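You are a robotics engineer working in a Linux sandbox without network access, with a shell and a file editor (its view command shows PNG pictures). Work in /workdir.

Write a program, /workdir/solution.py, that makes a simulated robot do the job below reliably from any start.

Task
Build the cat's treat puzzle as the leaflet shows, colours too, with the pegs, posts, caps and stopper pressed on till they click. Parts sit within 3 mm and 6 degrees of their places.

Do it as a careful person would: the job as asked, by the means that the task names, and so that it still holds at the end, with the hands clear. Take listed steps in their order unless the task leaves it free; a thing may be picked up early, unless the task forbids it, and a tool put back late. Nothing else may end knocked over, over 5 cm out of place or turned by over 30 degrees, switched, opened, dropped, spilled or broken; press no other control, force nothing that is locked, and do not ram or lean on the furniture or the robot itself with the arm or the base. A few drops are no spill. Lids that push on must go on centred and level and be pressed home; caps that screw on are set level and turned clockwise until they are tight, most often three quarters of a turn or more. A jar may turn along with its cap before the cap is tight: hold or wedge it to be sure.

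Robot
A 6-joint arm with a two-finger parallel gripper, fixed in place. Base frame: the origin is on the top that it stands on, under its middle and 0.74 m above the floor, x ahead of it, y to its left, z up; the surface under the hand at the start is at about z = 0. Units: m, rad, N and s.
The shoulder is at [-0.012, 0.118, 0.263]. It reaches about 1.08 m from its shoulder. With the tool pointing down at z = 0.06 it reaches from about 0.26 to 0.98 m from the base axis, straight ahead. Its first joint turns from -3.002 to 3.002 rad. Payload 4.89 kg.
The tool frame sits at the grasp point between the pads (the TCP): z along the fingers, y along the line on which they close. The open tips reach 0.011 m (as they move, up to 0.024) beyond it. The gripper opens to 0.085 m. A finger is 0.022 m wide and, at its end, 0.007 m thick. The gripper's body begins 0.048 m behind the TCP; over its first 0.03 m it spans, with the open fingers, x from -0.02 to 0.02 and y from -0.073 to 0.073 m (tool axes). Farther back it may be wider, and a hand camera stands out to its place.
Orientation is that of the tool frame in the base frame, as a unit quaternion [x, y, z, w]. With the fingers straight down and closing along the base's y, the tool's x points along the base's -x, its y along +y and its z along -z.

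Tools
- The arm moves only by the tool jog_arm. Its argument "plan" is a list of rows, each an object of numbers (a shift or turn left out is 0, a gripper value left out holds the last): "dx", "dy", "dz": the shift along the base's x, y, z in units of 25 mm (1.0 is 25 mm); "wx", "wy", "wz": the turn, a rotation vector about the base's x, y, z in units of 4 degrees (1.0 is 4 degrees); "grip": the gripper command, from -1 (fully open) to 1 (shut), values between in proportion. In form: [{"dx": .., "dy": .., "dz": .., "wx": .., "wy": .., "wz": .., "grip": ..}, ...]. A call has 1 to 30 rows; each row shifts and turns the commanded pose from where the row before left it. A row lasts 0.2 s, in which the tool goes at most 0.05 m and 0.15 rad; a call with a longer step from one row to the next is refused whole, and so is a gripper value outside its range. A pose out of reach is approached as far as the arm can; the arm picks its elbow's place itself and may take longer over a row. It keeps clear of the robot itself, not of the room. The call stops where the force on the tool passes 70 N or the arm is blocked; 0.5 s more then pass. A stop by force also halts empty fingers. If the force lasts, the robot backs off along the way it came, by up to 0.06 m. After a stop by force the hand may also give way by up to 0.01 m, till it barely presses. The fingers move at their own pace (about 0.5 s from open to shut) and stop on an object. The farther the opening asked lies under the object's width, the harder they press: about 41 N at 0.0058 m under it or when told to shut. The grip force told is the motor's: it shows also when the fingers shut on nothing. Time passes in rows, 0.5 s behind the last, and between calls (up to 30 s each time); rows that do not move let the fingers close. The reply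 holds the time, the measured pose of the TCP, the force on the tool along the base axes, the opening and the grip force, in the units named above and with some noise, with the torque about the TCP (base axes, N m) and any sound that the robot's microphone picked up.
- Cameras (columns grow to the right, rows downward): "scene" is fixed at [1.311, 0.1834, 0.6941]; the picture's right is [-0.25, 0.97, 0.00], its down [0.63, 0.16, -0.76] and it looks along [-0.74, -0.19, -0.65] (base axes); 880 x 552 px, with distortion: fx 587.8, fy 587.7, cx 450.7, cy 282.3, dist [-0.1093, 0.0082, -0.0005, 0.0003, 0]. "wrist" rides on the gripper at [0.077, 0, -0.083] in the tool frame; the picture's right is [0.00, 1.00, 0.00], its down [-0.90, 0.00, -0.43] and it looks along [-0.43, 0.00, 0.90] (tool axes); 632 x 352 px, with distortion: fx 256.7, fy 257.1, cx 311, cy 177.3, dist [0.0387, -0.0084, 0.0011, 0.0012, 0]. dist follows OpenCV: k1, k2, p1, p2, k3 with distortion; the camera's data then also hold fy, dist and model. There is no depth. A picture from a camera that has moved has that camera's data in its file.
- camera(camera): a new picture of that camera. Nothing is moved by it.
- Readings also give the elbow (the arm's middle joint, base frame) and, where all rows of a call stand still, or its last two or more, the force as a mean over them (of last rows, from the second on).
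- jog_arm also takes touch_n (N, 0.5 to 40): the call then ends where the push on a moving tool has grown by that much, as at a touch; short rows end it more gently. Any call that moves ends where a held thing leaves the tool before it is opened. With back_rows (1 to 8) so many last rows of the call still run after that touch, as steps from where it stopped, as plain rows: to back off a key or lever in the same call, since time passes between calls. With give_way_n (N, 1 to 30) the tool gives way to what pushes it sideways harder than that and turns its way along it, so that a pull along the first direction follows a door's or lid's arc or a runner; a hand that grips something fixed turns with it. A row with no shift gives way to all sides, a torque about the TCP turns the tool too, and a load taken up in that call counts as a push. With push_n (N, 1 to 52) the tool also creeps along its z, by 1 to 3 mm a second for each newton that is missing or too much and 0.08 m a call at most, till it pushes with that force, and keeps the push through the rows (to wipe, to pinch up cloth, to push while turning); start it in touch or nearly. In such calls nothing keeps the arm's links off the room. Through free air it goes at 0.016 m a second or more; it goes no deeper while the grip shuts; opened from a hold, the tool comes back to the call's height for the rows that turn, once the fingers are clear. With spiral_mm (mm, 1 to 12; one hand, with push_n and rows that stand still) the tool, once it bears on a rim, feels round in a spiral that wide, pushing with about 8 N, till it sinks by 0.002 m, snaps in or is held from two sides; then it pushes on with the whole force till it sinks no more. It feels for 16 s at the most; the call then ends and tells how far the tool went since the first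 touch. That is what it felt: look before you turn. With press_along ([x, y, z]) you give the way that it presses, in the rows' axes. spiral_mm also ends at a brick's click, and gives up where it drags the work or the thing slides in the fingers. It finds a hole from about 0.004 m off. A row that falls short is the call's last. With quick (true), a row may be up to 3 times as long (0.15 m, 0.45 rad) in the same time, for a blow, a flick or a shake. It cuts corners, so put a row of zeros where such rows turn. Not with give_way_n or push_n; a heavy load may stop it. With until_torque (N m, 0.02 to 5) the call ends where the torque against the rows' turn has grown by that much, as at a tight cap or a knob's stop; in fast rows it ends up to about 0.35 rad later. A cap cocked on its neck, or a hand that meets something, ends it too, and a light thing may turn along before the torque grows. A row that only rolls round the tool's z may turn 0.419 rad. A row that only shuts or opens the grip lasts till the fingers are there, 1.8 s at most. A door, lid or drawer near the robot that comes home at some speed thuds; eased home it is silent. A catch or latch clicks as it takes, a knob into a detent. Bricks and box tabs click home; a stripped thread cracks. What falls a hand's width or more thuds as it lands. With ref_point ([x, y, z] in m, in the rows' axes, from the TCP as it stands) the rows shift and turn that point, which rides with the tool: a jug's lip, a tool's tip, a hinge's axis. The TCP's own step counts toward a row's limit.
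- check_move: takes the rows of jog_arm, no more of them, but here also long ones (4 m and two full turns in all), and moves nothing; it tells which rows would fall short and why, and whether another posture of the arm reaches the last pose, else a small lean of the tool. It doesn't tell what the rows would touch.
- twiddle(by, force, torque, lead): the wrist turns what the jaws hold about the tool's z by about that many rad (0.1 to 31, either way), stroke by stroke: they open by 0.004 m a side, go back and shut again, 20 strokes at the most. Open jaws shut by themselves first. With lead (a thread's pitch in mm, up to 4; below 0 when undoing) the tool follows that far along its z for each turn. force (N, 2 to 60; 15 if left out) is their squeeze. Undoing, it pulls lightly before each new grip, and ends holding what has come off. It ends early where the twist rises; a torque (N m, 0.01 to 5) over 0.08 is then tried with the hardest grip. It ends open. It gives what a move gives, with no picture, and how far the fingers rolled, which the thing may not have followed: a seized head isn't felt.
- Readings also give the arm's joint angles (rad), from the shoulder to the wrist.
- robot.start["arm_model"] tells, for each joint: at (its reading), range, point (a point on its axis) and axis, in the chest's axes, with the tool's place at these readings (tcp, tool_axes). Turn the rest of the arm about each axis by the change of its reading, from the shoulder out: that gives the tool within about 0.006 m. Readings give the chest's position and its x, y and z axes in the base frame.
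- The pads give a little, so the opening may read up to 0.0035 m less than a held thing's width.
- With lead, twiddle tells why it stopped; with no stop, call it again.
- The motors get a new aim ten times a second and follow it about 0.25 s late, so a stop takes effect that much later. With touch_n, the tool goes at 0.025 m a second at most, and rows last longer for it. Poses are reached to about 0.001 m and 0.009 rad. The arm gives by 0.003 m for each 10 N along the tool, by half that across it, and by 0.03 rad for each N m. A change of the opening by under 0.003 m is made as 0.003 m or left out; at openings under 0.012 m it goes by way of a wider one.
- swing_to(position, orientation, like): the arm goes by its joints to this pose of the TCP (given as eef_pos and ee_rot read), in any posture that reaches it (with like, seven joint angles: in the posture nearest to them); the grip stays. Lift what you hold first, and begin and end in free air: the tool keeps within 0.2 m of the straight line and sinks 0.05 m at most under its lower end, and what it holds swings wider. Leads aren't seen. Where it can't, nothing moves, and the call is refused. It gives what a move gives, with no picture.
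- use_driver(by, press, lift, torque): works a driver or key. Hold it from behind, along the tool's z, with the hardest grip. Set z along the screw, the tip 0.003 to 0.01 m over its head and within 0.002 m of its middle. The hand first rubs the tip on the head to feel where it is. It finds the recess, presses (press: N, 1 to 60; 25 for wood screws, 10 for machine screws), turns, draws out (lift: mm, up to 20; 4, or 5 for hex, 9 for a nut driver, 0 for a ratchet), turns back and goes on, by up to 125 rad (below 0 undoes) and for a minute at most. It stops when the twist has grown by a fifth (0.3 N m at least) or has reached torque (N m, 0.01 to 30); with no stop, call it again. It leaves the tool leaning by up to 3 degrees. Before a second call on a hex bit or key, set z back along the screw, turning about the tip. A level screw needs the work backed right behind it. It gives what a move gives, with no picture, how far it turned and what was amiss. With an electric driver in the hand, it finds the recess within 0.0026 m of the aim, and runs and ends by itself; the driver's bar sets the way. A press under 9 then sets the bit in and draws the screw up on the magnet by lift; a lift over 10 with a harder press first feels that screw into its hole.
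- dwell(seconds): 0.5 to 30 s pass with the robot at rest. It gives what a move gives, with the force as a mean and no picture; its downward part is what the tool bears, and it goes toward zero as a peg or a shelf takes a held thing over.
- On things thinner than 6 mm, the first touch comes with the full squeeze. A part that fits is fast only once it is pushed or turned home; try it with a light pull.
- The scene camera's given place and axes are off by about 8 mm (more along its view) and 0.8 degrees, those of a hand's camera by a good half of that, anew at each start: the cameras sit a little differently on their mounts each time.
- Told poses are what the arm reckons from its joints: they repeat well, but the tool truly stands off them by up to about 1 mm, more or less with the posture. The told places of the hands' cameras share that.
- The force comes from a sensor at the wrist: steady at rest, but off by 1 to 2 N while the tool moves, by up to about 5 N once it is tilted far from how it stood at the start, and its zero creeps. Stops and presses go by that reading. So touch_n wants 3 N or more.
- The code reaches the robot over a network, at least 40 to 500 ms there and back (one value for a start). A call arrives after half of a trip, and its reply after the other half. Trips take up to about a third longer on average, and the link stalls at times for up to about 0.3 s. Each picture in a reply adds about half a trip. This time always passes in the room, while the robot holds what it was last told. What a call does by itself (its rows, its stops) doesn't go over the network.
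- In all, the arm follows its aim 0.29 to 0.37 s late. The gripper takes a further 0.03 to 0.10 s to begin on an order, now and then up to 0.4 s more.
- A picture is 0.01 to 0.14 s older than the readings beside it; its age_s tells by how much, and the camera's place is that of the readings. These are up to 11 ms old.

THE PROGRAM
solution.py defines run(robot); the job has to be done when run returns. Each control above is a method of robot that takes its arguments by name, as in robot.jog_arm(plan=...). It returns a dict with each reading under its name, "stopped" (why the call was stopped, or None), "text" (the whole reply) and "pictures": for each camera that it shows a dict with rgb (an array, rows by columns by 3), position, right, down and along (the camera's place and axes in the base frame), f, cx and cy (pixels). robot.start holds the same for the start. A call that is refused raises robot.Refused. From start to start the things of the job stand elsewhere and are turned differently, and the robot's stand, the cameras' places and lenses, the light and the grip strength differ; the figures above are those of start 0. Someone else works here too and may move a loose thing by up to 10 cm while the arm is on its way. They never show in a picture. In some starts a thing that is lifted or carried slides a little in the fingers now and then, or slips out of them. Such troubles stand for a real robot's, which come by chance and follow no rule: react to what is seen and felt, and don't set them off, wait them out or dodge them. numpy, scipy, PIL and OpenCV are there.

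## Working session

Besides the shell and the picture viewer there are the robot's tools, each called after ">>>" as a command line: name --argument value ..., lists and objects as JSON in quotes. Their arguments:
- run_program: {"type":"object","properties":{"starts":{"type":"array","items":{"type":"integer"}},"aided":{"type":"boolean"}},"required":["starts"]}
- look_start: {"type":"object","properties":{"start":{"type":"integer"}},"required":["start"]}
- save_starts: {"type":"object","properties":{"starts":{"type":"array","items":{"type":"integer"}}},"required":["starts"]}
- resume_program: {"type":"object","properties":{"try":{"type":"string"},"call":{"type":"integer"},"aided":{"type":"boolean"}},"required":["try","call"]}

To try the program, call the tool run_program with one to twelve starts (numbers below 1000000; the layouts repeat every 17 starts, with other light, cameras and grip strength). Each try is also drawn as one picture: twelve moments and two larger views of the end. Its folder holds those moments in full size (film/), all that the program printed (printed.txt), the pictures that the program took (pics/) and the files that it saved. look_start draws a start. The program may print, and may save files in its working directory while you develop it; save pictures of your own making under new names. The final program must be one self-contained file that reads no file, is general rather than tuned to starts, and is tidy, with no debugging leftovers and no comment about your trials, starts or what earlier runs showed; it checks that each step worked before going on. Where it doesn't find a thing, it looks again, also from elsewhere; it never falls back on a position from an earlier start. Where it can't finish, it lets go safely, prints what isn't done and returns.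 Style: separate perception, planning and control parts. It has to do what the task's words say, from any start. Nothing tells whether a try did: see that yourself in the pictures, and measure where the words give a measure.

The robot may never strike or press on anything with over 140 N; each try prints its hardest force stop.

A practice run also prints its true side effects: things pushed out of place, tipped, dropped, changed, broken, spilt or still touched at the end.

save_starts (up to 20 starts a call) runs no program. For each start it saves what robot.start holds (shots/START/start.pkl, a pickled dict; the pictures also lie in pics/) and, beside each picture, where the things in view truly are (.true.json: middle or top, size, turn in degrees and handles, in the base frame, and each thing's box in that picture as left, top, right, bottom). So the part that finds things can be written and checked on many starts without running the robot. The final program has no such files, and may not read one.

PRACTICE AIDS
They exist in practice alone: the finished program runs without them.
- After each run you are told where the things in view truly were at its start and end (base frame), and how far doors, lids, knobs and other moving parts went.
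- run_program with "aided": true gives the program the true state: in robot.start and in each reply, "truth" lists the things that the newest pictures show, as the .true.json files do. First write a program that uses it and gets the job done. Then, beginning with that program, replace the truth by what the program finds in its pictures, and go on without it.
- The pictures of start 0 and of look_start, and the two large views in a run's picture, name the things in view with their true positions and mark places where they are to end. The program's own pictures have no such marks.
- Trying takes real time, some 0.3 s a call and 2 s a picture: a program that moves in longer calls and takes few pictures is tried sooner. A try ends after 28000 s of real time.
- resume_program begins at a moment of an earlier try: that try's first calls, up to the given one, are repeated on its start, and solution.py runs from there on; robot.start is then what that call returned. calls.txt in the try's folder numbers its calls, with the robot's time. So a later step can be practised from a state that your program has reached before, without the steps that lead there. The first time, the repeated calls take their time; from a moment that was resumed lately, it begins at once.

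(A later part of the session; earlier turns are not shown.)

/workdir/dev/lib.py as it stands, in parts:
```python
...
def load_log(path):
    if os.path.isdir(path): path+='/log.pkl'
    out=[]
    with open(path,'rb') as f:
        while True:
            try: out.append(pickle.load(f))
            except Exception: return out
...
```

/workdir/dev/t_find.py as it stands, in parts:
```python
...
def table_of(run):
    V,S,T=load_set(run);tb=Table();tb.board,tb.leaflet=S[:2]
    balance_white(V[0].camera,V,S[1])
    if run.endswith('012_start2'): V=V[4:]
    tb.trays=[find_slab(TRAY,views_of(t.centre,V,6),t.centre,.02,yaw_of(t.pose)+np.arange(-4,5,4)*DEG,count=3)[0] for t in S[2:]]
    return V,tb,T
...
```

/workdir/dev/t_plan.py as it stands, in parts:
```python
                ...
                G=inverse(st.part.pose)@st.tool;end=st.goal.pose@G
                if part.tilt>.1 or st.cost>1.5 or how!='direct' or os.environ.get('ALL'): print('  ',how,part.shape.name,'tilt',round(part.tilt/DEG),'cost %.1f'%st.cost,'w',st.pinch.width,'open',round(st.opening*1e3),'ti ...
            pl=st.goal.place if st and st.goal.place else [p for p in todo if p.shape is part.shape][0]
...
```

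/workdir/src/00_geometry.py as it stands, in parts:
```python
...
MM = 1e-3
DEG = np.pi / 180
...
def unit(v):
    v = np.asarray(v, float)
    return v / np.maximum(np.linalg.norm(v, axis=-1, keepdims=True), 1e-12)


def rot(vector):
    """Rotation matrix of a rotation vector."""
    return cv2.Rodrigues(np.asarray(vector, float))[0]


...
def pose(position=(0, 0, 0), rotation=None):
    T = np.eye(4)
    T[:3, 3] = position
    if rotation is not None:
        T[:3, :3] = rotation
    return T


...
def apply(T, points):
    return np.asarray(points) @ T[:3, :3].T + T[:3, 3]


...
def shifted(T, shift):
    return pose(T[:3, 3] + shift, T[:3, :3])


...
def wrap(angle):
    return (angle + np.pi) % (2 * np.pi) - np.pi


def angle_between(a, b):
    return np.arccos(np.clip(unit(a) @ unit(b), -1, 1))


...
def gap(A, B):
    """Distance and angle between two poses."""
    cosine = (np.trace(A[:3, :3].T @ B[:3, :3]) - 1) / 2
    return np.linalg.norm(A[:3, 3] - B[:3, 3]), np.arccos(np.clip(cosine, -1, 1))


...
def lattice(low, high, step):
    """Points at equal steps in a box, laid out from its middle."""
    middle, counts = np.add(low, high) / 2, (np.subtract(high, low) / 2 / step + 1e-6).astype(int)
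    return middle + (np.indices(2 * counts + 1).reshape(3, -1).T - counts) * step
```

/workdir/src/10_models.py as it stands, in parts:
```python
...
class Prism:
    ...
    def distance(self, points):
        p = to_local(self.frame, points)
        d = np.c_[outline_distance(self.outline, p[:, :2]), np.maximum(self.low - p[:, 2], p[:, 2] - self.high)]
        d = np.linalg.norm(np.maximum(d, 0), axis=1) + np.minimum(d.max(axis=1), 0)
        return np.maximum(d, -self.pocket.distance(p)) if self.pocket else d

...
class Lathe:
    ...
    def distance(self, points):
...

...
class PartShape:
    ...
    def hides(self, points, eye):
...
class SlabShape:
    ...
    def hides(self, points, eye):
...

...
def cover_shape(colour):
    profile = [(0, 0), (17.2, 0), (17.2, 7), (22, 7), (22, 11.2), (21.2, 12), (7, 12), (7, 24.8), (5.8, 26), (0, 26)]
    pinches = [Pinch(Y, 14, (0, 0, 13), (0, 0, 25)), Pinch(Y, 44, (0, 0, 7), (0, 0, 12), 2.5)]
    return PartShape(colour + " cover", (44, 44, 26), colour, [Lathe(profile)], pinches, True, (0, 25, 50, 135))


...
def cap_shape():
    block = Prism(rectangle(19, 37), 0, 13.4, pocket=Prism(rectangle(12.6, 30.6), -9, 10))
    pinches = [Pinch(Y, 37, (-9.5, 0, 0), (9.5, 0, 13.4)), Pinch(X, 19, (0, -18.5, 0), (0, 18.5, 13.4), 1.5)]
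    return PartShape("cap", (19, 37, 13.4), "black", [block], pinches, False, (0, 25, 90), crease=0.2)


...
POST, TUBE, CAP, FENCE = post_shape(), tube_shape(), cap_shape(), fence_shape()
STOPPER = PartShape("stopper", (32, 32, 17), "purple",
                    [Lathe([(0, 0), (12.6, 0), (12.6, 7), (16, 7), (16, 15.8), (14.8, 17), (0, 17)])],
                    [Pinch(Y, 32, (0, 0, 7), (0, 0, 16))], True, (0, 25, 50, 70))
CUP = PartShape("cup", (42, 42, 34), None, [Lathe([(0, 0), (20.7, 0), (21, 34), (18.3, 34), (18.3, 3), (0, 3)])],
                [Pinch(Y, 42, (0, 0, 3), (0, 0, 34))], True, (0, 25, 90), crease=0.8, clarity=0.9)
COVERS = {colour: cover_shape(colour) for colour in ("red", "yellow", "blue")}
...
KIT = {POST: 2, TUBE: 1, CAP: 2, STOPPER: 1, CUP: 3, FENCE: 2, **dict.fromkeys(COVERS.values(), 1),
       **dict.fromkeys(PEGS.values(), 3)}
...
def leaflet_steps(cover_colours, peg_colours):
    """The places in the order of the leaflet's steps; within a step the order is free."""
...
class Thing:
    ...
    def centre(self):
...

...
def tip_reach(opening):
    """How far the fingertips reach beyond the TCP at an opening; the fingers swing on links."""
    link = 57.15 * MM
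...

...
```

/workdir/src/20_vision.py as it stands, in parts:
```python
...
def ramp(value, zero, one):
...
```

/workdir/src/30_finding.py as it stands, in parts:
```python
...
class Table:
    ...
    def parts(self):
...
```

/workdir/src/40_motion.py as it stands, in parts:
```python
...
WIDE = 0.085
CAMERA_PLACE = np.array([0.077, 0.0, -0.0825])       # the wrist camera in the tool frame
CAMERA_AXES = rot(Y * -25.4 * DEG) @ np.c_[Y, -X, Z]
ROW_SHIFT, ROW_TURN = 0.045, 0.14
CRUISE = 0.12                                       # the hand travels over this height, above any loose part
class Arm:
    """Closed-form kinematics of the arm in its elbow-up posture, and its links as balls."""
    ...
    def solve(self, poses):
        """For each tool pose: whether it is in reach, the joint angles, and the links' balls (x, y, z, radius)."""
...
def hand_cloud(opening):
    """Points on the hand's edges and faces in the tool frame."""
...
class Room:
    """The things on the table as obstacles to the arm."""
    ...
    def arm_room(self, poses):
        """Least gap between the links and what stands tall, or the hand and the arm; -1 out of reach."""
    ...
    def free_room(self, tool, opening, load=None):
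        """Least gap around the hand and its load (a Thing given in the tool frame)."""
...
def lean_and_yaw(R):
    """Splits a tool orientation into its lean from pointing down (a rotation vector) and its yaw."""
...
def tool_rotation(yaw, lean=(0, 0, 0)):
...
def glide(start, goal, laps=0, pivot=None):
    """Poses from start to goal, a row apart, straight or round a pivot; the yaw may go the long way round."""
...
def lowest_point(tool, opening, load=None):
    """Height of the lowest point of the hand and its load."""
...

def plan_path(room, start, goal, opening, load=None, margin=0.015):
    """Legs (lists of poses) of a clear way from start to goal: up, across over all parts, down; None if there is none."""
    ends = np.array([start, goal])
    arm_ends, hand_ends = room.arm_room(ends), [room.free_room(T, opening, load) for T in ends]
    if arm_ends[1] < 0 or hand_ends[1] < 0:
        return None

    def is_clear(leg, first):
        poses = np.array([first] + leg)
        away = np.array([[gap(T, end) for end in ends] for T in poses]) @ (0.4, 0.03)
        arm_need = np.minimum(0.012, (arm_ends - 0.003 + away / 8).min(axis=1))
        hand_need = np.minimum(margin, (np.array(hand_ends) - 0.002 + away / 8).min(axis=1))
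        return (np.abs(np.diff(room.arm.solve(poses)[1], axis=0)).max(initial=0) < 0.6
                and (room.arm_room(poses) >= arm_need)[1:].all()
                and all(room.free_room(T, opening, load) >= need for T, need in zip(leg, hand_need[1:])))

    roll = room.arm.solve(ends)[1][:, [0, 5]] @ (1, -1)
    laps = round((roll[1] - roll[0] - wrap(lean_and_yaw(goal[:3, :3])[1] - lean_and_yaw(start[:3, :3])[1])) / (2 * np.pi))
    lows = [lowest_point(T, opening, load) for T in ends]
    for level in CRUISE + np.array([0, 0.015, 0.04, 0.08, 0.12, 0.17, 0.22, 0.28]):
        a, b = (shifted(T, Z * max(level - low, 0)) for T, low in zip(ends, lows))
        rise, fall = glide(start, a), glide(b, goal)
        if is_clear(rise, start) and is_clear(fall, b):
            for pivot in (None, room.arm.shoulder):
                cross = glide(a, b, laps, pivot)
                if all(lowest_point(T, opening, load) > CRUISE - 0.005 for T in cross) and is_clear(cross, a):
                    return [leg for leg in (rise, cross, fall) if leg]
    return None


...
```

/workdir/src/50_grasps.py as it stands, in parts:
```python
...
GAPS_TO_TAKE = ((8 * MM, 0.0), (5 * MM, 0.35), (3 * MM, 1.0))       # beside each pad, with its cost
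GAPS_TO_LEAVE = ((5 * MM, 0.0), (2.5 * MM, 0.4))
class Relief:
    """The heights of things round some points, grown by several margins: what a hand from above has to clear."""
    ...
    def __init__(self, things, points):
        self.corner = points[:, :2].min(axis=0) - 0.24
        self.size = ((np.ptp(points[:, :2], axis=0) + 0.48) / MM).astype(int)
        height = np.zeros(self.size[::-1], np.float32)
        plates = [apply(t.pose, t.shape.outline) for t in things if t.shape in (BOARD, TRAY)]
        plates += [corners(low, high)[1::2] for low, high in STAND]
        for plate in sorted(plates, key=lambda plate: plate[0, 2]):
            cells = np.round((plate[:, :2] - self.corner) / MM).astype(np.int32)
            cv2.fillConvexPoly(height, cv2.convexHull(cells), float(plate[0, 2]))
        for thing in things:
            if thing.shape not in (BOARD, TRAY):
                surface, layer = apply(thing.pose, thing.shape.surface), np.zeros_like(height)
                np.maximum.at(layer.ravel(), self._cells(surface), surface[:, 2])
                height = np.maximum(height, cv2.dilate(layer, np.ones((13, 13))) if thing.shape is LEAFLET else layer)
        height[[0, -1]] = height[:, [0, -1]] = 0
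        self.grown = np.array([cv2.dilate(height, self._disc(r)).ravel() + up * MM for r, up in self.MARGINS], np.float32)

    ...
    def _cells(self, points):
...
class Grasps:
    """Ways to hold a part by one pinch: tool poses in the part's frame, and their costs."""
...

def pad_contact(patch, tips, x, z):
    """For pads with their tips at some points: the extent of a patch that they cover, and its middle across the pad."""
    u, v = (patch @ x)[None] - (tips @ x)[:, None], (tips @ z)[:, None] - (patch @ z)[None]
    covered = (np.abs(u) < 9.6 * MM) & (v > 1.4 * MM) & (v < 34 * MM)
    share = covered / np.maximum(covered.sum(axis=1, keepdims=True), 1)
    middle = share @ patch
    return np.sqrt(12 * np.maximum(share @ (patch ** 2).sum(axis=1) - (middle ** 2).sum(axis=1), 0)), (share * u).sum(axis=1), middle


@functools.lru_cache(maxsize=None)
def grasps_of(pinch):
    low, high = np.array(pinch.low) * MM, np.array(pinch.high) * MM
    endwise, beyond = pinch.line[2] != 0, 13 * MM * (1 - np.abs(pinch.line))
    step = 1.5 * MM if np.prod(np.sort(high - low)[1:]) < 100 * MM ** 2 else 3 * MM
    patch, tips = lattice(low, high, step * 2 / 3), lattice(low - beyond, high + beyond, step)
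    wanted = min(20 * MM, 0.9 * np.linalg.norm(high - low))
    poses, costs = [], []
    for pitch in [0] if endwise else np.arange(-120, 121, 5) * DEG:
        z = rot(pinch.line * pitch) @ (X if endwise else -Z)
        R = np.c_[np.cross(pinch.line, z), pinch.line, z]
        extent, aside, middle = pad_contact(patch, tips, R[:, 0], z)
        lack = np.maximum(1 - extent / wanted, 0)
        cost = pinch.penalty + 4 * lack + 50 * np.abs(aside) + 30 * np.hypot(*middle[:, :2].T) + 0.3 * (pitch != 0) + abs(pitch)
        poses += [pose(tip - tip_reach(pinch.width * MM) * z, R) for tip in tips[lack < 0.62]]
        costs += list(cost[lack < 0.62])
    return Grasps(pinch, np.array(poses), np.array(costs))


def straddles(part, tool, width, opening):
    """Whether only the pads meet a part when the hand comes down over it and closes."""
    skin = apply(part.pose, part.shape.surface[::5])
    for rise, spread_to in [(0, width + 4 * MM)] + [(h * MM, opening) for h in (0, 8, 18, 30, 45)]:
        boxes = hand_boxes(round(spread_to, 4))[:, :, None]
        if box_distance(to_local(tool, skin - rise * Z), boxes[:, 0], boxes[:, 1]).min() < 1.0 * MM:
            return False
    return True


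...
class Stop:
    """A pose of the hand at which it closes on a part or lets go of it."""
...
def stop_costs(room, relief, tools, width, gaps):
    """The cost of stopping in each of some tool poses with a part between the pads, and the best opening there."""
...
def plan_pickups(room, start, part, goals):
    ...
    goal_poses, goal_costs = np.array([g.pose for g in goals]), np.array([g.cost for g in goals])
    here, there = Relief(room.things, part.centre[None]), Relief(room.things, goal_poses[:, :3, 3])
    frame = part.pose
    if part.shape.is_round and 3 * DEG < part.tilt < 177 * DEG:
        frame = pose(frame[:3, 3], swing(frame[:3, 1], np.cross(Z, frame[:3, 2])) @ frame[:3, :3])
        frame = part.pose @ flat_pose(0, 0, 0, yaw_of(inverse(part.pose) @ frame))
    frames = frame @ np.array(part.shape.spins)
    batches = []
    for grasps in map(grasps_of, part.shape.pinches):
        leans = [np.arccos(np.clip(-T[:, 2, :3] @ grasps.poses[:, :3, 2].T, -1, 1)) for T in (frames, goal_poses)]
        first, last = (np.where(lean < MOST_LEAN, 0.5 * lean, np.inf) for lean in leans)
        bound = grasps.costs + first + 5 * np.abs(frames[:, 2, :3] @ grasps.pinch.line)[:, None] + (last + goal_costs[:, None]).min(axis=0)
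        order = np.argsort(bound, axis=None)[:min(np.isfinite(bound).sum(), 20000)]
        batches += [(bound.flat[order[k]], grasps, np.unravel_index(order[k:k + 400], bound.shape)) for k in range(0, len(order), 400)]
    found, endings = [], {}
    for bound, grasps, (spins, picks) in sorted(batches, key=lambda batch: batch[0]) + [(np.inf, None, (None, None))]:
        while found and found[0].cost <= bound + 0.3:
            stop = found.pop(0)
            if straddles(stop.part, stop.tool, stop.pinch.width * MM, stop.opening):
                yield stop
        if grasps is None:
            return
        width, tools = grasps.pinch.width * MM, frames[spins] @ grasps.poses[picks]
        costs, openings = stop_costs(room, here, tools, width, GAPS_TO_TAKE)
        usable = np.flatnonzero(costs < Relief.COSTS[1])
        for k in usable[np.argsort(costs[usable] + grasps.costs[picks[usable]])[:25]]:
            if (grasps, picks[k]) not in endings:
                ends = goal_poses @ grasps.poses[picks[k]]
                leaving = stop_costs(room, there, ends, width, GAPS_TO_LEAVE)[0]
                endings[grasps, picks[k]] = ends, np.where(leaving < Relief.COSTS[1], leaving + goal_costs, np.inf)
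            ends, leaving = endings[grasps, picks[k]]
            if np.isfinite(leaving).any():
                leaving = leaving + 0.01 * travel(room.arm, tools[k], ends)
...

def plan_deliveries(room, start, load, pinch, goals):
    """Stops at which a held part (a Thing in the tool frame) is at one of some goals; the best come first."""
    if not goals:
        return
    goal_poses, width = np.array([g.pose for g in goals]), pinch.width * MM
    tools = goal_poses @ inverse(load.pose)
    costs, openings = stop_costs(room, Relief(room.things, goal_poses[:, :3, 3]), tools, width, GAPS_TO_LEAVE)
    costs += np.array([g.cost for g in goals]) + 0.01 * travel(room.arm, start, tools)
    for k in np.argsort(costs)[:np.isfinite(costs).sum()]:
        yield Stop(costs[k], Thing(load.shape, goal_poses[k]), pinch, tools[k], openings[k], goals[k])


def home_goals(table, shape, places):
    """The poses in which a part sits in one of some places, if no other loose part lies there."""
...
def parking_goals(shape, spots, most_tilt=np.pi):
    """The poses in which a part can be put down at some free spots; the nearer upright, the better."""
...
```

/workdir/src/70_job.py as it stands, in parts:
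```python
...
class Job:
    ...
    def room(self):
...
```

>>> run_program --starts '[7]' --aided true

```text
start 7: the program ran to its end; ended at 6 s after 25 calls; force stops 0; side effects: none; picture: runs/013_start7/film.png
truly, at the start (base frame, m): cat puzzle board middle [0.419, -0.466, 0.011], turned 1.0 degrees; treat cup middle [0.049, -0.46, 0.035], turned 0.0 degrees; red cup cover middle [0.112, -0.295, 0.013], turned -57.0 degrees; treat cup middle [0.122, -0.46, 0.035], turned 0.0 degrees; yellow cup cover middle [0.195, -0.377, 0.031], turned 0.0 degrees; treat cup middle [0.206, -0.454, 0.035], turned 98.0 degrees; blue cup cover middle [0.092, -0.375, 0.031], turned 2.0 degrees; wavy fence middle [0.748, -0.568, 0.026], turned 1.0 degrees; wavy fence middle [0.747, -0.518, 0.026], turned 1.0 degrees; treat tube middle [0.801, -0.45, 0.05], turned 1.0 degrees; tall peg middle [0.241, -0.624, 0.008], turned -7.0 degrees; short peg middle [0.196, -0.632, 0.009], turned -21.0 degrees; tall peg middle [0.122, -0.533, 0.036], turned 0.0 degrees; short peg middle [0.104, -0.637, 0.009], turned -115.0 degrees; tall peg middle [0.182, -0.533, 0.036], turned 0.0 degrees; short peg middle [0.182, -0.587, 0.026], turned 0.0 degrees
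truly, at the end (base frame, m): cat puzzle board middle [0.419, -0.466, 0.011], turned 1.0 degrees; treat cup middle [0.049, -0.46, 0.035], turned 0.0 degrees; red cup cover middle [0.112, -0.295, 0.013], turned -57.0 degrees; treat cup middle [0.122, -0.46, 0.035], turned 0.0 degrees; yellow cup cover middle [0.195, -0.377, 0.031], turned 0.0 degrees; treat cup middle [0.206, -0.454, 0.035], turned 98.0 degrees; blue cup cover middle [0.092, -0.375, 0.031], turned 2.0 degrees; wavy fence middle [0.748, -0.568, 0.026], turned 1.0 degrees; wavy fence middle [0.747, -0.518, 0.026], turned 1.0 degrees; treat tube middle [0.801, -0.45, 0.05], turned 1.0 degrees; tall peg middle [0.241, -0.624, 0.008], turned -7.0 degrees; short peg middle [0.196, -0.632, 0.009], turned -21.0 degrees; tall peg middle [0.122, -0.533, 0.036], turned 0.0 degrees; short peg middle [0.104, -0.637, 0.009], turned -115.0 degrees; tall peg middle [0.182, -0.533, 0.036], turned 0.0 degrees; short peg middle [0.182, -0.587, 0.026], turned 0.0 degrees
re; it does with the tool turned by [0.0, -0.524, 0.0] rad about the base axes)
(0.89, -0.49, 0.085) 0 [False] [-0.67  1.5   0.    1.5   1.57 -0.67] [-1000.] | would fall short: row 1, 2 (row 1: joint 3 at its end (1 is at the shoulder); short by 0.069 m and 0.0 rad; no clear posture reaches the last pose from here; it does with the tool turned by [0.0, -0.524, 0.0] rad about the base axes)
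(0.91, -0.49, 0.085) 0 [False] [-0.66  1.5   0.    1.5   1.57 -0.66] [-1000.] | would fall short: row 1, 2 (row 1: joint 3 at its end (1 is at the shoulder); short by 0.087 m and 0.0 rad; no clear posture reaches the last pose from here)
(0.28, -0.1, 0.04) 90 [False] [-1.01  0.26  2.9   3.16  1.57 -2.58] [-1000.] | would fall short: row 2 (row 2: the arm would meet the robot's body; short by 0.095 m and 0.0 rad; another posture of the arm reaches the last pose)
(0.26, -0.1, 0.04) 90 [False] [-1.11  0.27  2.96  3.23  1.57 -2.68] [-1000.] | would fall short: row 2 (row 2: the arm would meet the robot's body; short by 0.114 m and 0.0 rad; another posture of the arm reaches the last pose)
(0.24, -0.1, 0.04) 90 [False] [-1.21  0.32  3.02  3.34  1.57 -2.79] [-1000.] | would fall short: row 2 (row 2: the arm would meet the robot's body; short by 0.126 m and 0.0 rad; another posture of the arm reaches the last pose)
(0.22, -0.1, 0.04) 90 [False] [-1.35  0.55  3.1   3.64  1.57 -2.92] [-1000.] | would fall short: row 1, 2 (row 1: the arm would meet the robot's body; short by 0.009 m and 0.035 rad; no clear posture reaches the last pose from here; it does with the tool turned by [-0.192, 0.192, 0.0] rad about the base axes)
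(0.08, -0.33, 0.04) 90 [ True] [-1.93  0.31  2.65  2.96  1.57  2.79] [-26.04] | would fall short: row 1, 2 (row 1: joint 6 at its end (1 is at the shoulder); short by 0.061 m and 0.244 rad; another posture of the arm reaches the last pose)
(0.06, -0.33, 0.04) 90 [ True] [-1.99  0.31  2.65  2.96  1.57  2.72] [-36.65] | would fall short: row 1, 2 (row 1: joint 6 at its end (1 is at the shoulder); short by 0.072 m and 0.279 rad; no clear posture reaches the last pose from here; it does with the tool turned by [-0.192, 0.192, 0.0] rad about the base axes)
(0.04, -0.33, 0.04) 90 [ True] [-2.05  0.31  2.65  2.96  1.57  2.66] [-47.13] | would fall short: row 1, 2 (row 1: joint 6 at its end (1 is at the shoulder); short by 0.083 m and 0.297 rad; no clear posture reaches the last pose from here; it does with the tool turned by [0.0, 0.262, 0.0] rad about the base axes)
```

```bash
cd /workdir && head -17 runs/013_start7/printed.txt | cut -c1-330; python - <<'E'
import pickle
r=pickle.load(open('/workdir/shots/7/start.pkl','rb'));m=r['arm_model']
for k in m: print(k,m[k])
E
```

```text
[0.06 0.   0.26] [[-2.84 -1.53  0.16 -1.02 -2.84 -2.92]
 [ 2.84  1.82  2.73  4.63  2.84  2.92]] 0.4250062228095381 0.3920095508305303 0.13398028 0.10003721999999998 0.24204
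(0.21, -0.23, 0.045) 0 [False] [-1.5   0.23  2.8   3.03  1.57 -1.5 ] [-1000.] | would fall short: row 2 (row 2: the arm would meet the robot's body; short by 0.023 m and 0.0 rad; no clear posture reaches the last pose from here; it does with the tool turned by [-0.262, 0.0, 0.0] rad about the base axes)
(0.21, -0.23, 0.045) 90 [False] [-1.5   0.23  2.8   3.03  1.57 -3.07] [-1000.] | would fall short: row 2 (row 2: the arm would meet the robot's body; short by 0.02 m and 0.0 rad; no clear posture reaches the last pose from here; it does with the tool turned by [0.0, 0.262, 0.0] rad about the base axes)
(0.21, -0.23, 0.045) 180 [False] [-1.5   0.23  2.8   3.03  1.57  1.64] [-1000.] | would fall short: row 1, 2 (row 1: joint 6 at its end (1 is at the shoulder); short by 0.118 m and 1.292 rad; no clear posture reaches the last pose from here; it does with the tool turned by [0.262, 0.0, 0.0] rad about the base axes)
(0.21, -0.23, 0.045) 270 [False] [-1.5   0.23  2.8   3.03  1.57  0.07] [-1000.] | would fall short: row 2 (row 2: the arm would meet the robot's body; short by 0.023 m and 0.0 rad; no clear posture reaches the last pose from here; it does with the tool turned by [0.0, 0.262, 0.0] rad about the base axes)
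(0.24, -0.16, 0.04) 0 [False] [-1.32  0.26  2.9   3.16  1.57 -1.32] [-1000.] | would fall short: row 2 (row 2: the arm would meet the robot's body; short by 0.097 m and 0.0 rad; another posture of the arm reaches the last pose)
(0.24, -0.16, 0.04) 90 [False] [-1.32  0.26  2.9   3.16  1.57 -2.89] [-1000.] | would fall short: row 2 (row 2: the arm would meet the robot's body; short by 0.097 m and 0.0 rad; another posture of the arm reaches the last pose)
(0.24, -0.16, 0.04) 180 [False] [-1.32  0.26  2.9   3.16  1.57  1.83] [-1000.] | would fall short: row 1, 2 (row 1: joint 6 at its end (1 is at the shoulder); short by 0.116 m and 1.204 rad; another posture of the arm reaches the last pose)
(0.24, -0.16, 0.04) 270 [False] [-1.32  0.26  2.9   3.16  1.57  0.25] [-1000.] | would fall short: row 2 (row 2: the arm would meet the robot's body; short by 0.097 m and 0.0 rad; another posture of the arm reaches the last pose)
(0.11, -0.3, 0.04) 0 [ True] [-1.86  0.29  2.72  3.01  1.57 -1.86] [-5.62] | None
(0.11, -0.3, 0.04) 180 [ True] [-1.86  0.29  2.72  3.01  1.57  1.28] [-5.62] | would fall short: row 1, 2 (row 1: joint 6 at its end (1 is at the shoulder); short by 0.166 m and 1.431 rad; another posture of the arm reaches the last pose)
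(0.09, -0.38, 0.055) 0 [ True] [-1.85  0.31  2.5   2.81  1.57 -1.85] [-6.55] | would fall short: row 2 (row 2: the arm would meet the robot's body; short by 0.125 m and 0.0 rad; another posture of the arm reaches the last pose)
(0.09, -0.38, 0.055) 180 [ True] [-1.85  0.31  2.5   2.81  1.57  1.29] [-6.55] | would fall short: row 1, 2 (row 1: joint 6 at its end (1 is at the shoulder); short by 0.176 m and 1.466 rad; another posture of the arm reaches the last pose)
(0.85, -0.49, 0.085) 0 [False] [-0.7   1.49  0.    1.49  1.57 -0.7 ] [-1000.] | would fall short: row 1, 2 (row 1: joint 3 at its end (1 is at the shoulder); short by 0.032 m and 0.0 rad; no clear posture reaches the last pose from here; it does with the tool turned by [0.0, -0.524, 0.0] rad about the base axes)
(0.87, -0.49, 0.085) 0 [False] [-0.69  1.49  0.    1.49  1.57 -0.69] [-1000.] | would fall short: row 1, 2 (row 1: joint 3 at its end (1 is at the shoulder); short by 0.051 m and 0.0 rad; no clear posture reaches the last pose from here; it does with the tool turned by [0.0, -0.524, 0.0] rad about the base axes)
(0.89, -0.49, 0.085) 0 [False] [-0.67  1.5   0.    1.5   1.57 -0.67] [-1000.] | would fall short: row 1, 2 (row 1: joint 3 at its end (1 is at the shoulder); short by 0.069 m and 0.0 rad; no clear posture reaches the last pose from here; it does with the tool turned by [0.0, -0.524, 0.0] rad about the base axes)
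at [-1.63031, -0.11292, 0.0, 1.98933, 1.87675, 1.5708, -1.63049]
range [[-2.96706, 2.96706], [-1.65806, 1.95477], [0.0, 0.0], [0.03491, 2.86234], [-1.15192, 4.76475], [-2.96706, 2.96706], [-3.05433, 3.05433]]
point [[0.06, 0.0, 0.0], [0.1978, -0.0082, 0.0], [0.1978, -0.0082, 0.0], [0.0698, 0.0474, 0.4223], [0.0476, -0.3258, 0.3044], [0.1744, -0.3333, 0.3044], [0.1684, -0.4332, 0.2045]]
axis [[0.0, 0.0, 1.0], [0.9982, -0.0595, 0.0], [0.0, 0.0, 0.0], [0.9982, -0.0595, 0.0], [-0.9982, 0.0595, 0.0], [0.0595, 0.9982, -0.0004], [0.0, -0.0004, -1.0]]
slides [False, False, False, False, False, False, False]
tcp [0.1684, -0.4333, 0.0624]
tool_axes [[-1.0, -0.0001, 0.0], [-0.0001, 1.0, -0.0004], [0.0, -0.0004, -1.0]]
```

```bash
cd /workdir && export OMP_NUM_THREADS=1 && python - <<'E'
p='src/50_grasps.py';s=open(p).read()
a=s.index('def pad_contact');b=s.index('def straddles')
s=s[:a]+'''def pad_contact(patch, tips, x, z):
    """For pads with their tips at some points: how many of a patch's points they cover, over what extent and where."""
    u, v = (patch @ x)[None] - (tips @ x)[:, None], (tips @ z)[:, None] - (patch @ z)[None]
    covered = (np.abs(u) < 9.6 * MM) & (v > 1.4 * MM) & (v < 34 * MM)
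    share = covered / np.maximum(covered.sum(axis=1, keepdims=True), 1)
    middle = share @ patch
    extent = np.sqrt(12 * np.maximum(share @ (patch ** 2).sum(axis=1) - (middle ** 2).sum(axis=1), 0))
    return covered.sum(axis=1), extent, (share * u).sum(axis=1), middle


@functools.lru_cache(maxsize=None)
def grasps_of(shape, pinch):
    low, high = np.array(pinch.low) * MM, np.array(pinch.high) * MM
    endwise, beyond = pinch.line[2] != 0, 13 * MM * (1 - np.abs(pinch.line))
    step = 1.5 * MM if np.prod(np.sort(high - low)[1:]) < 300 * MM ** 2 and shape is not CAP else 2.5 * MM
    patch, tips = lattice(low, high, step * 2 / 3), lattice(low - beyond, high + beyond, step)
    full_count = len(lattice(np.zeros(3), np.minimum(high - low, 19 * MM), step * 2 / 3))
    full_extent = min(20 * MM, 0.9 * np.linalg.norm(high - low))
    cloud = hand_cloud(round((pinch.width + 4) * MM, 4))
    cloud = cloud[cloud[:, 2] > -60 * MM]
    poses, costs = [], []
    for pitch in [0] if endwise else np.arange(-120, 121, 5) * DEG:
        z = rot(pinch.line * pitch) @ (X if endwise else -Z)
        R = np.c_[np.cross(pinch.line, z), pinch.line, z]
        count, extent, aside, middle = pad_contact(patch, tips, R[:, 0], z)
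        cost = (pinch.penalty + 3 * ramp(extent, full_extent, 0) + 2 * ramp(count, full_count, 0) + 50 * np.abs(aside)
                + 30 * np.hypot(*middle[:, :2].T) + 0.3 * (pitch != 0) + abs(pitch))
        keep = np.flatnonzero(extent > 0.38 * full_extent)
        origins = tips[keep] - tip_reach(pinch.width * MM) * z
        free = shape.distance((origins[:, None] + cloud @ R.T).reshape(-1, 3)).reshape(len(keep), -1).min(axis=1) > 0.9 * MM
        poses += [pose(origin, R) for origin in origins[free]]
        costs += list(cost[keep[free]])
    return Grasps(pinch, np.array(poses), np.array(costs))


'''+s[b:]
s=s.replace("for grasps in map(grasps_of, part.shape.pinches):","for grasps in (grasps_of(part.shape, pinch) for pinch in part.shape.pinches):")
s=s.replace("np.prod(np.sort(high - low)[1:]) < 300 * MM ** 2 and shape is not CAP else 2.5 * MM","shape.is_round else 2.5 * MM")
s=s.replace('''                np.maximum.at(layer.ravel(), self._cells(surface), surface[:, 2])
''','''                np.maximum.at(layer.ravel(), self._cells(surface), surface[:, 2])
                layer[[0, -1]] = layer[:, [0, -1]] = 0
''').replace("        height[[0, -1]] = height[:, [0, -1]] = 0\n","")
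s=s.replace("skin - rise * Z), boxes[:, 0], boxes[:, 1]).min() < 1.0 * MM","skin - rise * Z), boxes[:, 0], boxes[:, 1]).min() < 0.3 * MM")
open(p,'w').write(s)

p='src/40_motion.py';s=open(p).read()
a=s.index('def plan_path');
s=s[:a]+'''def over_parts(tool, opening, load=None):
    """The pose raised, if need be, so that the hand and its load clear all parts."""
    return shifted(tool, Z * max(CRUISE - lowest_point(tool, opening, load), 0))


def plan_path(room, start, goal, opening, load=None, margin=0.015):
    """Legs (lists of poses) of a clear way between two poses that are over all parts; None if there is none."""
    ends = np.array([start, goal])
    arm_ends, hand_ends = room.arm_room(ends), [room.free_room(T, opening, load) for T in ends]
    if arm_ends[1] < 0 or hand_ends[1] < 0:
        return None

    def is_clear(leg, first):
        poses = np.array([first] + leg)
        away = np.array([[gap(T, end) for end in ends] for T in poses]) @ (0.4, 0.03)
        arm_need = np.minimum(0.012, (arm_ends - 0.003 + away / 8).min(axis=1))
        hand_need = np.minimum(margin, (np.array(hand_ends) - 0.002 + away / 8).min(axis=1))
        return (np.abs(np.diff(room.arm.solve(poses)[1], axis=0)).max(initial=0) < 0.6
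                and (room.arm_room(poses) >= arm_need)[1:].all()
                and all(lowest_point(T, opening, load) > CRUISE - 0.005 and room.free_room(T, opening, load) >= need
                        for T, need in zip(leg, hand_need[1:])))

    def eased(T):
        """The pose moved toward the middle of the arm's reach."""
        outward = (T[:3, 3] - room.arm.shoulder) * (1, 1, 0)
        return shifted(T, rot(-Z * 0.3 * np.arctan2(outward[1], outward[0]) / 2) @ unit(outward) * 0.6 - outward) \\
            if np.linalg.norm(outward) < 0.6 else shifted(T, unit(outward) * 0.6 - outward)

    roll = room.arm.solve(ends)[1][:, [0, 5]] @ (1, -1)
    laps = round((roll[1] - roll[0] - wrap(lean_and_yaw(goal[:3, :3])[1] - lean_and_yaw(start[:3, :3])[1])) / (2 * np.pi))
    lows = [lowest_point(T, opening, load) for T in ends]
    for detour, level in itertools.product((False, True), CRUISE + np.array([0, 0.015, 0.04, 0.08, 0.12, 0.17, 0.22, 0.28])):
        a, b = (shifted(T, Z * max(level - low, 0)) for T, low in zip(ends, lows))
        c, d = (eased(a), eased(b)) if detour else (a, b)
        outer = [(glide(p, q), p) for p, q in ((start, a), (a, c), (d, b), (b, goal))]
        if all(is_clear(*leg) for leg in outer):
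            for pivot in (None, room.arm.shoulder):
                cross = glide(c, d, laps, pivot)
                if is_clear(cross, c):
                    return [leg for leg in (outer[0][0], outer[1][0], cross, outer[2][0], outer[3][0]) if leg]
    return None


def travel(arm, start, goals):
    """A rough count of the rows from a pose to each of several."""
    joints = arm.solve(np.array([start, *goals]))[1]
    shift = np.linalg.norm(np.array(goals)[:, :3, 3] - start[:3, 3], axis=1)
    return np.maximum(shift / ROW_SHIFT, np.abs(joints[1:, 3:] - joints[0, 3:]).max(axis=1) / ROW_TURN)


def eyes_near(eye):
    """Places for the wrist camera at and near one, with their costs."""
    dodges = [rise * Z for rise in (0, 0.025, 0.05, 0.08, 0.12)]
    dodges += [sign * far * a + 0.02 * Z for a in (X, Y) for sign in (1, -1) for far in (0.05, 0.11)]
    return [(eye + dodge, 12 * np.linalg.norm(dodge)) for dodge in dodges]


def eyes_round(point, things, earlier):
    """Places for the wrist camera round a point, with costs that favour a near, free sight unlike some earlier ones."""
    eyes = []
    for (out, up), turn in itertools.product(((0.11, 0.215), (0.06, 0.23), (0.18, 0.22), (0.13, 0.3)), range(0, 360, 30)):
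        eye = np.r_[point[:2], up] + rot(Z * turn * DEG) @ X * out
        apart = min([angle_between(eye - point, e - point) for e in earlier] + [np.pi])
        hidden = any(t.hides(point[None], eye)[0] for t in things)
        eyes.append((eye, 12 * np.linalg.norm(eye - point) + 5 * ramp(apart, 45 * DEG, 0) + 3 * hidden))
    return eyes


def view_poses(room, start, eyes, points, yaws=None):
    """Tool poses that put the wrist camera at one of some places and show the points beside the fingers, best first."""
    if yaws is None:
        yaws = lean_and_yaw(start[:3, :3])[1] + np.arange(12) * 30 * DEG
    options = list(itertools.product(eyes, [tool_rotation(yaw) for yaw in yaws], (0.0, 0.2, 0.55)))
    places, cost = np.array([eye[0] for eye, _, _ in options]), np.array([eye[1] for eye, _, _ in options])
    R, slack = np.array([option[1] for option in options]), np.array([option[2] for option in options])
    aim, sight = R @ CAMERA_AXES @ unit((0, -0.17, 1)), unit(points.mean(axis=0) - places)
    turn = np.maximum(np.arccos(np.clip((aim * sight).sum(axis=1), -1, 1)) - slack, 0)
    R = Rotation.from_rotvec(unit(np.cross(aim, sight)) * turn[:, None]).as_matrix() @ R
    seen = (points - places[:, None]) @ R @ CAMERA_AXES
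    u, v = (seen[..., k] / np.maximum(seen[..., 2], 1e-3) for k in (0, 1))
    shown = (np.abs(u) < 1.05) & (v > -0.6) & (v < np.where(np.abs(u) < 0.27, 0.55, 0.09))
    poses = np.array([pose(place - r @ CAMERA_PLACE, r) for place, r in zip(places, R)])
    cost += 6 * (1 - shown.mean(axis=1)) + np.arccos(np.clip(-R[:, 2, 2], -1, 1)) + 0.04 * travel(room.arm, start, poses)
    cost[room.arm_room(poses) < 0.015] = np.inf
    for k in np.argsort(cost)[:np.isfinite(cost).sum()]:
        if lowest_point(poses[k], WIDE) > CRUISE and room.free_room(poses[k], WIDE) > 0.018:
            yield poses[k]
'''
s=s.replace('''        return shifted(T, rot(-Z * 0.3 * np.arctan2(outward[1], outward[0]) / 2) @ unit(outward) * 0.6 - outward) \\
            if np.linalg.norm(outward) < 0.6 else shifted(T, unit(outward) * 0.6 - outward)
''','''        return shifted(T, unit(unit(outward) + 0.3 * X) * 0.6 - outward)
''')
open(p,'w').write(s)
E
(python dev/t_plan.py runs/012_start{2,4,7} >/tmp/a1 2>&1 & python dev/t_plan.py runs/012_start{13,15,16} > /tmp/a2 2>&1; wait); cat /tmp/a1 /tmp/a2 | cut -c1-150
```

```text
== runs/012_start2
   direct cap tilt 0 cost 2.5 w 37 open 53 tip [-0.   0.   6.7] lean 0 0 camup False (140, 56, 88) 2.3s
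   direct cap tilt 0 cost 2.5 w 37 open 53 tip [ 0.  -0.   6.7] lean 0 0 camup True (70, 56, 88) 0.3s
  NONE stopper 0 1.4s
   direct cup tilt 0 cost 1.9 w 42 open 58 tip [-0.   0.  15.5] lean 0 0 camup False (-128, 62, 10) 4.2s
   direct cup tilt 0 cost 3.0 w 42 open 58 tip [-6. -0. 14.] lean 0 0 camup True (-62, 62, 10) 2.6s
   direct cup tilt 0 cost 3.0 w 42 open 58 tip [ 6.  0. 14.] lean 0 0 camup True (4, 62, 10) 2.5s
   direct blue cover tilt 51 cost 5.0 w 14 open 30 tip [-7.5 -0.  22. ] lean 12 50 camup False (4, 62, 37) 1.9s
   direct fence tilt 0 cost 2.2 w 12 open 28 tip [10. -0. 22.] lean 15 15 camup True (78, -78, 10) 4.3s
   PARK tall peg tilt 95 cost 6.5 w 60 open 76 tip [ 1.5  0.  30. ] lean 5 0 camup True None 2.7s
   PARK short peg tilt 86 cost 7.9 w 40 open 50 tip [ 1.5 -6.  20. ] lean 4 0 camup True None 1.8s
== runs/012_start4
   direct tube tilt 0 cost 1.9 w 32.4 open 48 tip [ 5. -0. 43.] lean 30 30 camup False (105, 56, 37.3) 0.6s
   direct cap tilt 0 cost 2.5 w 37 open 53 tip [-0.  -0.   6.7] lean 0 0 camup False (140, 56, 88) 0.4s
   direct cap tilt 0 cost 2.5 w 37 open 53 tip [0.  0.  6.7] lean 0 0 camup False (70, 56, 88) 0.4s
  NONE stopper 0 0.6s
   PARK cup tilt 0 cost 0.9 w 42 open 58 tip [ 1.5 -0.  12.5] lean 10 10 camup False None 1.6s
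   direct cup tilt 0 cost 2.0 w 42 open 58 tip [-0.  -0.  15.5] lean 0 0 camup True (-62, 62, 10) 2.3s
   direct cup tilt 0 cost 2.9 w 42 open 58 tip [-6. -0. 14.] lean 0 0 camup True (4, 62, 10) 2.5s
   direct red cover tilt 0 cost 1.9 w 14 open 30 tip [ 6. -0. 16.] lean 15 15 camup False (-128, 62, 37) 0.3s
   PARK short peg tilt 90 cost 6.7 w 40 open 56 tip [ 1.5  6.  20. ] lean 0 0 camup True None 0.8s
   PARK short peg tilt 88 cost 6.4 w 40 open 56 tip [ 1.5  0.  20. ] lean 2 0 camup False None 0.8s
== runs/012_start7
   direct cap tilt 0 cost 2.5 w 37 open 53 tip [-0.   0.   6.7] lean 0 0 camup True (140, 56, 88) 0.4s
   direct cap tilt 0 cost 2.5 w 37 open 53 tip [ 0.  -0.   6.7] lean 0 0 camup False (70, 56, 88) 0.4s
  NONE stopper 0 0.8s
   direct cup tilt 0 cost 3.0 w 42 open 58 tip [ 6. -0. 14.] lean 0 0 camup True (-128, 62, 10) 2.5s
   direct cup tilt 0 cost 2.9 w 42 open 58 tip [-0.  -0.  15.5] lean 0 0 camup True (-62, 62, 10) 2.5s
   direct cup tilt 0 cost 3.0 w 42 open 58 tip [ 6.  0. 14.] lean 0 0 camup True (4, 62, 10) 2.1s
   direct red cover tilt 0 cost 2.4 w 14 open 30 tip [-9.  -0.  17.5] lean 25 25 camup True (-128, 62, 37) 0.5s
   direct blue cover tilt 0 cost 1.9 w 14 open 30 tip [-6.  0. 16.] lean 15 15 camup True (4, 62, 37) 0.5s
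   PARK short peg tilt 92 cost 5.9 w 40 open 56 tip [ 4.5  1.5 20. ] lean 2 0 camup True None 0.8s
   PARK tall peg tilt 91 cost 8.8 w 60 open 66 tip [ 4.5 -1.5 30. ] lean 1 0 camup False None 1.7s
   PARK short peg tilt 89 cost 8.1 w 40 open 50 tip [ 4.5 -9.  20. ] lean 1 0 camup False None 0.9s
== runs/012_start13
   direct tube tilt 0 cost 8.1 w 32.4 open 48 tip [ 0.  -7.5 63.5] lean 45 45 camup False (105, 56, 37.3) 2.2s
   direct cap tilt 0 cost 2.5 w 37 open 53 tip [-0.  -0.   6.7] lean 0 0 camup False (70, 56, 88) 2.2s
   direct cap tilt 0 cost 2.5 w 37 open 53 tip [0.  0.  6.7] lean 0 0 camup False (140, 56, 88) 0.4s
  NONE stopper 0 1.5s
   direct cup tilt 32 cost 4.6 w 42 open 58 tip [-9.   0.  21.5] lean 2 30 camup False (-128, 62, 10) 3.5s
   direct cup tilt 0 cost 2.9 w 42 open 58 tip [ 6. -0. 14.] lean 0 0 camup True (-62, 62, 10) 2.5s
   direct cup tilt 0 cost 3.0 w 42 open 58 tip [-6.  0. 14.] lean 0 0 camup True (4, 62, 10) 2.4s
   direct blue cover tilt 0 cost 1.9 w 14 open 30 tip [-6.  0. 16.] lean 15 15 camup True (4, 62, 37) 1.9s
   direct fence tilt 0 cost 1.5 w 12 open 28 tip [ 2.5  0.  22. ] lean 10 10 camup False (78, -78, 10) 3.3s
   direct fence tilt 0 cost 2.4 w 12 open 28 tip [ 5.   0.  24.5] lean 30 30 camup False (78, -26, 10) 1.8s
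== runs/012_start15
  NONE cap 180 0.1s
   direct cap tilt 0 cost 2.5 w 37 open 53 tip [-0.   0.   6.7] lean 0 0 camup True (140, 56, 88) 0.3s
  NONE stopper 0 0.7s
   direct cup tilt 0 cost 1.9 w 42 open 58 tip [-0.  -0.  15.5] lean 0 0 camup True (-128, 62, 10) 2.8s
   direct cup tilt 0 cost 3.0 w 42 open 58 tip [-6.  0. 14.] lean 0 0 camup False (-62, 62, 10) 2.5s
   direct cup tilt 0 cost 3.0 w 42 open 58 tip [ 6.  0. 14.] lean 0 0 camup False (4, 62, 10) 2.3s
   PARK tall peg tilt 93 cost 7.6 w 60 open 66 tip [ 4.5  1.5 30. ] lean 3 0 camup False None 0.9s
   direct short peg tilt 88 cost 7.2 w 18 open 28 tip [-0.   0.  24.5] lean 38 50 camup True (-138, -76, 10) 1.3s
== runs/012_start16
   direct cap tilt 4 cost 3.3 w 37 open 53 tip [-0.  -0.   6.7] lean 4 0 camup True (70, 56, 88) 0.5s
   direct cap tilt 0 cost 2.5 w 37 open 53 tip [0.  0.  6.7] lean 0 0 camup True (140, 56, 88) 0.4s
  NONE stopper 0 0.8s
   direct cup tilt 0 cost 3.0 w 42 open 58 tip [ 6. -0. 14.] lean 0 0 camup False (4, 62, 10) 2.7s
   direct cup tilt 0 cost 2.1 w 42 open 58 tip [-0.  -0.  15.5] lean 0 0 camup False (-62, 62, 10) 2.9s
   direct cup tilt 0 cost 3.0 w 42 open 58 tip [ 6. -0. 14.] lean 0 0 camup False (-128, 62, 10) 2.4s
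   direct blue cover tilt 41 cost 4.5 w 14 open 30 tip [-6.   0.  23.5] lean 22 60 camup True (4, 62, 37) 0.6s
   direct fence tilt 0 cost 3.2 w 12 open 28 tip [-0.   0.  24.5] lean 25 25 camup False (78, -78, 10) 3.0s
   direct fence tilt 0 cost 1.8 w 12 open 28 tip [ 2.5  0.  22. ] lean 15 15 camup False (78, -26, 10) 1.1s
   PARK tall peg tilt 91 cost 7.4 w 60 open 70 tip [ 4.5 -7.5 30. ] lean 1 0 camup False None 0.9s
   direct short peg tilt 91 cost 6.7 w 18 open 34 tip [ 1.5  0.  24.5] lean 41 50 camup False (-138, -76, 10) 1.1s
```

```bash
cd /workdir && export OMP_NUM_THREADS=1 && python - <<'E'
p='src/50_grasps.py';s=open(p).read()
a=s.index('        usable = np.flatnonzero(costs < Relief.COSTS[1])');b=s.index('def plan_deliveries')
s=s[:a]+'''        costs += grasps.costs[picks] + 0.01 * travel(room.arm, start, tools) + np.where(costs < Relief.COSTS[1], 0, np.inf)
        cheapest = np.argsort(costs)[:np.isfinite(costs).sum()]
        cheapest = cheapest[np.sort(np.unique(picks[cheapest], return_index=True)[1])[:20]]
        for k in cheapest:
            ends = goal_poses @ grasps.poses[picks[k]]
            leaving = stop_costs(room, there, ends, width, GAPS_TO_LEAVE)[0]
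            leaving += goal_costs + 0.01 * travel(room.arm, tools[k], ends) + np.where(leaving < Relief.COSTS[1], 0, np.inf)
            if np.isfinite(leaving).any():
                found.append(Stop(costs[k] + leaving.min(), Thing(part.shape, frames[spins[k]]), grasps.pinch, tools[k],
                                  openings[k], goals[leaving.argmin()]))
        found.sort(key=lambda stop: stop.cost)


'''+s[b:]
s=s.replace("    found, endings = [], {}\n","    found = []\n")
s=s.replace("3 * ramp(extent, full_extent, 0) + 2 * ramp(count, full_count, 0)","2 * ramp(extent, full_extent, 0) + 3.5 * ramp(count, full_count, 0)")
open(p,'w').write(s)
p='src/10_models.py';s=open(p).read()
s=s.replace("pinches, False, (0, 25, 90), crease=0.2","pinches, False, (0, 25, 90, 180), crease=0.2").replace("True, (0, 25, 90), crease=0.8","True, (0, 25, 90, 180), crease=0.8").replace("True, (0, 25, 50, 70))","True, (0, 25, 50, 70, 180))").replace("True, (0, 25, 50, 135))","True, (0, 25, 50, 135, 180))")
open(p,'w').write(s)
E
sed -i 's/st.cost>1.5 or/st.cost>3.5 or/' dev/t_plan.py
(python dev/t_plan.py runs/012_start{2,4,7} >/tmp/a1 2>&1 & python dev/t_plan.py runs/012_start{13,15,16} > /tmp/a2 2>&1; wait); cat /tmp/a1 /tmp/a2 | cut -c1-150
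```

```text
== runs/012_start2
  NONE stopper 0 1.9s
   direct blue cover tilt 51 cost 5.3 w 14 open 30 tip [-7.5 -0.  22. ] lean 12 50 camup False (4, 62, 37) 2.2s
   PARK tall peg tilt 95 cost 7.2 w 60 open 76 tip [ 1.5  0.  30. ] lean 5 0 camup True None 2.8s
   PARK short peg tilt 86 cost 8.4 w 40 open 56 tip [ 4.5 -6.  20. ] lean 4 0 camup True None 2.1s
== runs/012_start4
  NONE stopper 0 1.0s
   PARK cup tilt 0 cost 0.9 w 42 open 58 tip [ 1.5 -0.  12.5] lean 10 10 camup False None 2.4s
   PARK short peg tilt 90 cost 6.8 w 40 open 56 tip [ 4.5  3.  20. ] lean 0 0 camup True None 0.8s
   PARK short peg tilt 88 cost 6.6 w 40 open 56 tip [ 4.5  0.  20. ] lean 2 0 camup False None 0.8s
== runs/012_start7
  NONE stopper 0 0.9s
   PARK short peg tilt 92 cost 5.9 w 40 open 56 tip [ 4.5  1.5 20. ] lean 2 0 camup True None 0.6s
   PARK tall peg tilt 91 cost 8.8 w 60 open 66 tip [ 4.5 -1.5 30. ] lean 1 0 camup False None 1.6s
   PARK short peg tilt 89 cost 8.7 w 40 open 50 tip [ 4.5 -9.  20. ] lean 1 0 camup False None 0.9s
== runs/012_start13
   direct tube tilt 0 cost 8.3 w 32.4 open 48 tip [ 0.  -7.5 63.5] lean 45 45 camup False (105, 56, 37.3) 2.5s
  NONE stopper 0 1.8s
   direct cup tilt 32 cost 4.6 w 42 open 58 tip [-9.   0.  21.5] lean 2 30 camup False (-128, 62, 10) 4.2s
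== runs/012_start15
  NONE cap 180 0.2s
  NONE stopper 0 1.1s
   PARK tall peg tilt 93 cost 7.6 w 60 open 66 tip [ 4.5  1.5 30. ] lean 3 0 camup False None 1.0s
   direct short peg tilt 88 cost 7.4 w 18 open 28 tip [-0.   0.  24.5] lean 38 50 camup True (-138, -76, 10) 1.5s
== runs/012_start16
   direct cap tilt 4 cost 4.1 w 37 open 53 tip [-0.  -0.   6.7] lean 4 0 camup True (70, 56, 88) 0.5s
  NONE stopper 0 0.8s
   direct blue cover tilt 41 cost 4.8 w 14 open 30 tip [-6.   0.  23.5] lean 22 60 camup True (4, 62, 37) 0.5s
   direct fence tilt 0 cost 3.7 w 12 open 28 tip [ 5.  -0.  24.5] lean 30 30 camup False (78, -78, 10) 2.1s
   PARK tall peg tilt 91 cost 7.6 w 60 open 70 tip [ 4.5 -7.5 30. ] lean 1 0 camup False None 0.9s
   direct short peg tilt 91 cost 6.9 w 18 open 34 tip [ 1.5  0.  24.5] lean 41 50 camup False (-138, -76, 10) 1.1s
```

```bash
cd /workdir && export OMP_NUM_THREADS=1 && cat > dev/a.py <<'E'
exec(open('/workdir/dev/t_find.py').read().split("if __name__")[0])
SH={s.name:s for s in KIT}
def setup(n):
    run='runs/012_start%d'%n
    V,tb,T=table_of(run);L=load_log(run);r=L[0][2];arm=Arm(r['arm_model'],np.array(r['chest position']))
    tb.loose=[Thing(SH[n],p) for n,p in pickle.load(open(run+'/found.pkl','rb'))];return tb,arm,V[-1].tool
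steps=leaflet_steps(['red','yellow','blue'],['orange','teal','orange','teal','orange','teal'])
def dbg(tb,arm,part,goals,k=0,n=8):
    room=Room(arm,[t for t in tb.parts+tb.slabs if t is not part]);g=grasps_of(part.shape,part.shape.pinches[k]);w=g.pinch.width*MM
    here=Relief(room.things,part.centre[None]);GP=np.array([x.pose for x in goals]);there=Relief(room.things,GP[:,:3,3]);print(part.shape.name,len(g.poses))
    c=0
    for i in np.argsort(g.costs):
        tools=part.pose@np.array(part.shape.spins)@g.poses[i];a,o=stop_costs(room,here,tools,w,GAPS_TO_TAKE)
        if not np.isfinite(a).any(): continue
        b=stop_costs(room,there,GP@g.poses[i],w,GAPS_TO_LEAVE)[0]
        print('  tip',apply(g.poses[i],Z*tip_reach(w))*1e3,'pitch',round(angle_between(g.poses[i][:3,2],-Z)/DEG),'%.1f %.1f %.1f'%(g.costs[i],a.min(),b.min()),straddles(part,tools[a.argmin()],w,o[a.argmin()]))
        c+=1
        if c>=n: break
tb,arm,st=setup(13)
for s in steps[:1]:
    for pl in s: tb.seated[pl]=pl.pose
dbg(tb,arm,[p for p in tb.loose if p.shape is TUBE][0],home_goals(tb,TUBE,steps[1]))
for s in steps[:3]:
    for pl in s: tb.seated[pl]=pl.pose
print(len(home_goals(tb,STOPPER,steps[3])))
dbg(tb,arm,[p for p in tb.loose if p.shape is STOPPER][0],home_goals(tb,STOPPER,steps[3]))
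tb,arm,st=setup(4)
dbg(tb,arm,min([p for p in tb.loose if p.shape is CUP],key=lambda p:p.centre[0]),home_goals(tb,CUP,steps[4]))
tb,arm,st=setup(15)
dbg(tb,arm,max([p for p in tb.loose if p.shape is CAP],key=lambda p:p.tilt),parking_goals(CAP,[tb.trays[0].centre]))
E
python dev/a.py
```

```text
tube 3516
24
stopper 6189
  tip [0. 0. 7.] pitch 0 0.4 6.0 6.0 True
  tip [1.5 0.  7. ] pitch 0 0.5 6.0 6.0 True
  tip [-1.5  0.   7. ] pitch 0 0.5 6.0 6.0 True
  tip [-3.  0.  7.] pitch 0 0.6 6.0 6.0 True
  tip [3. 0. 7.] pitch 0 0.6 6.0 6.0 True
  tip [4.5 0.  7. ] pitch 0 0.7 6.0 6.0 True
  tip [-4.5  0.   7. ] pitch 0 0.7 6.0 6.0 True
  tip [-6.  0.  7.] pitch 0 0.7 6.0 6.0 True
cup 11136
  tip [3. 0. 2.] pitch 10 0.5 6.1 inf True
  tip [-3.  0.  2.] pitch 10 0.5 6.1 inf True
  tip [-3.   0.   3.5] pitch 10 0.5 2.5 inf True
  tip [3.  0.  3.5] pitch 10 0.5 2.5 inf True
  tip [3. 0. 5.] pitch 10 0.5 1.2 inf True
  tip [-3.  0.  5.] pitch 10 0.5 1.2 inf True
  tip [3.  0.  6.5] pitch 10 0.5 0.5 inf True
  tip [-3.   0.   6.5] pitch 10 0.5 0.5 inf True
cap 6656
```

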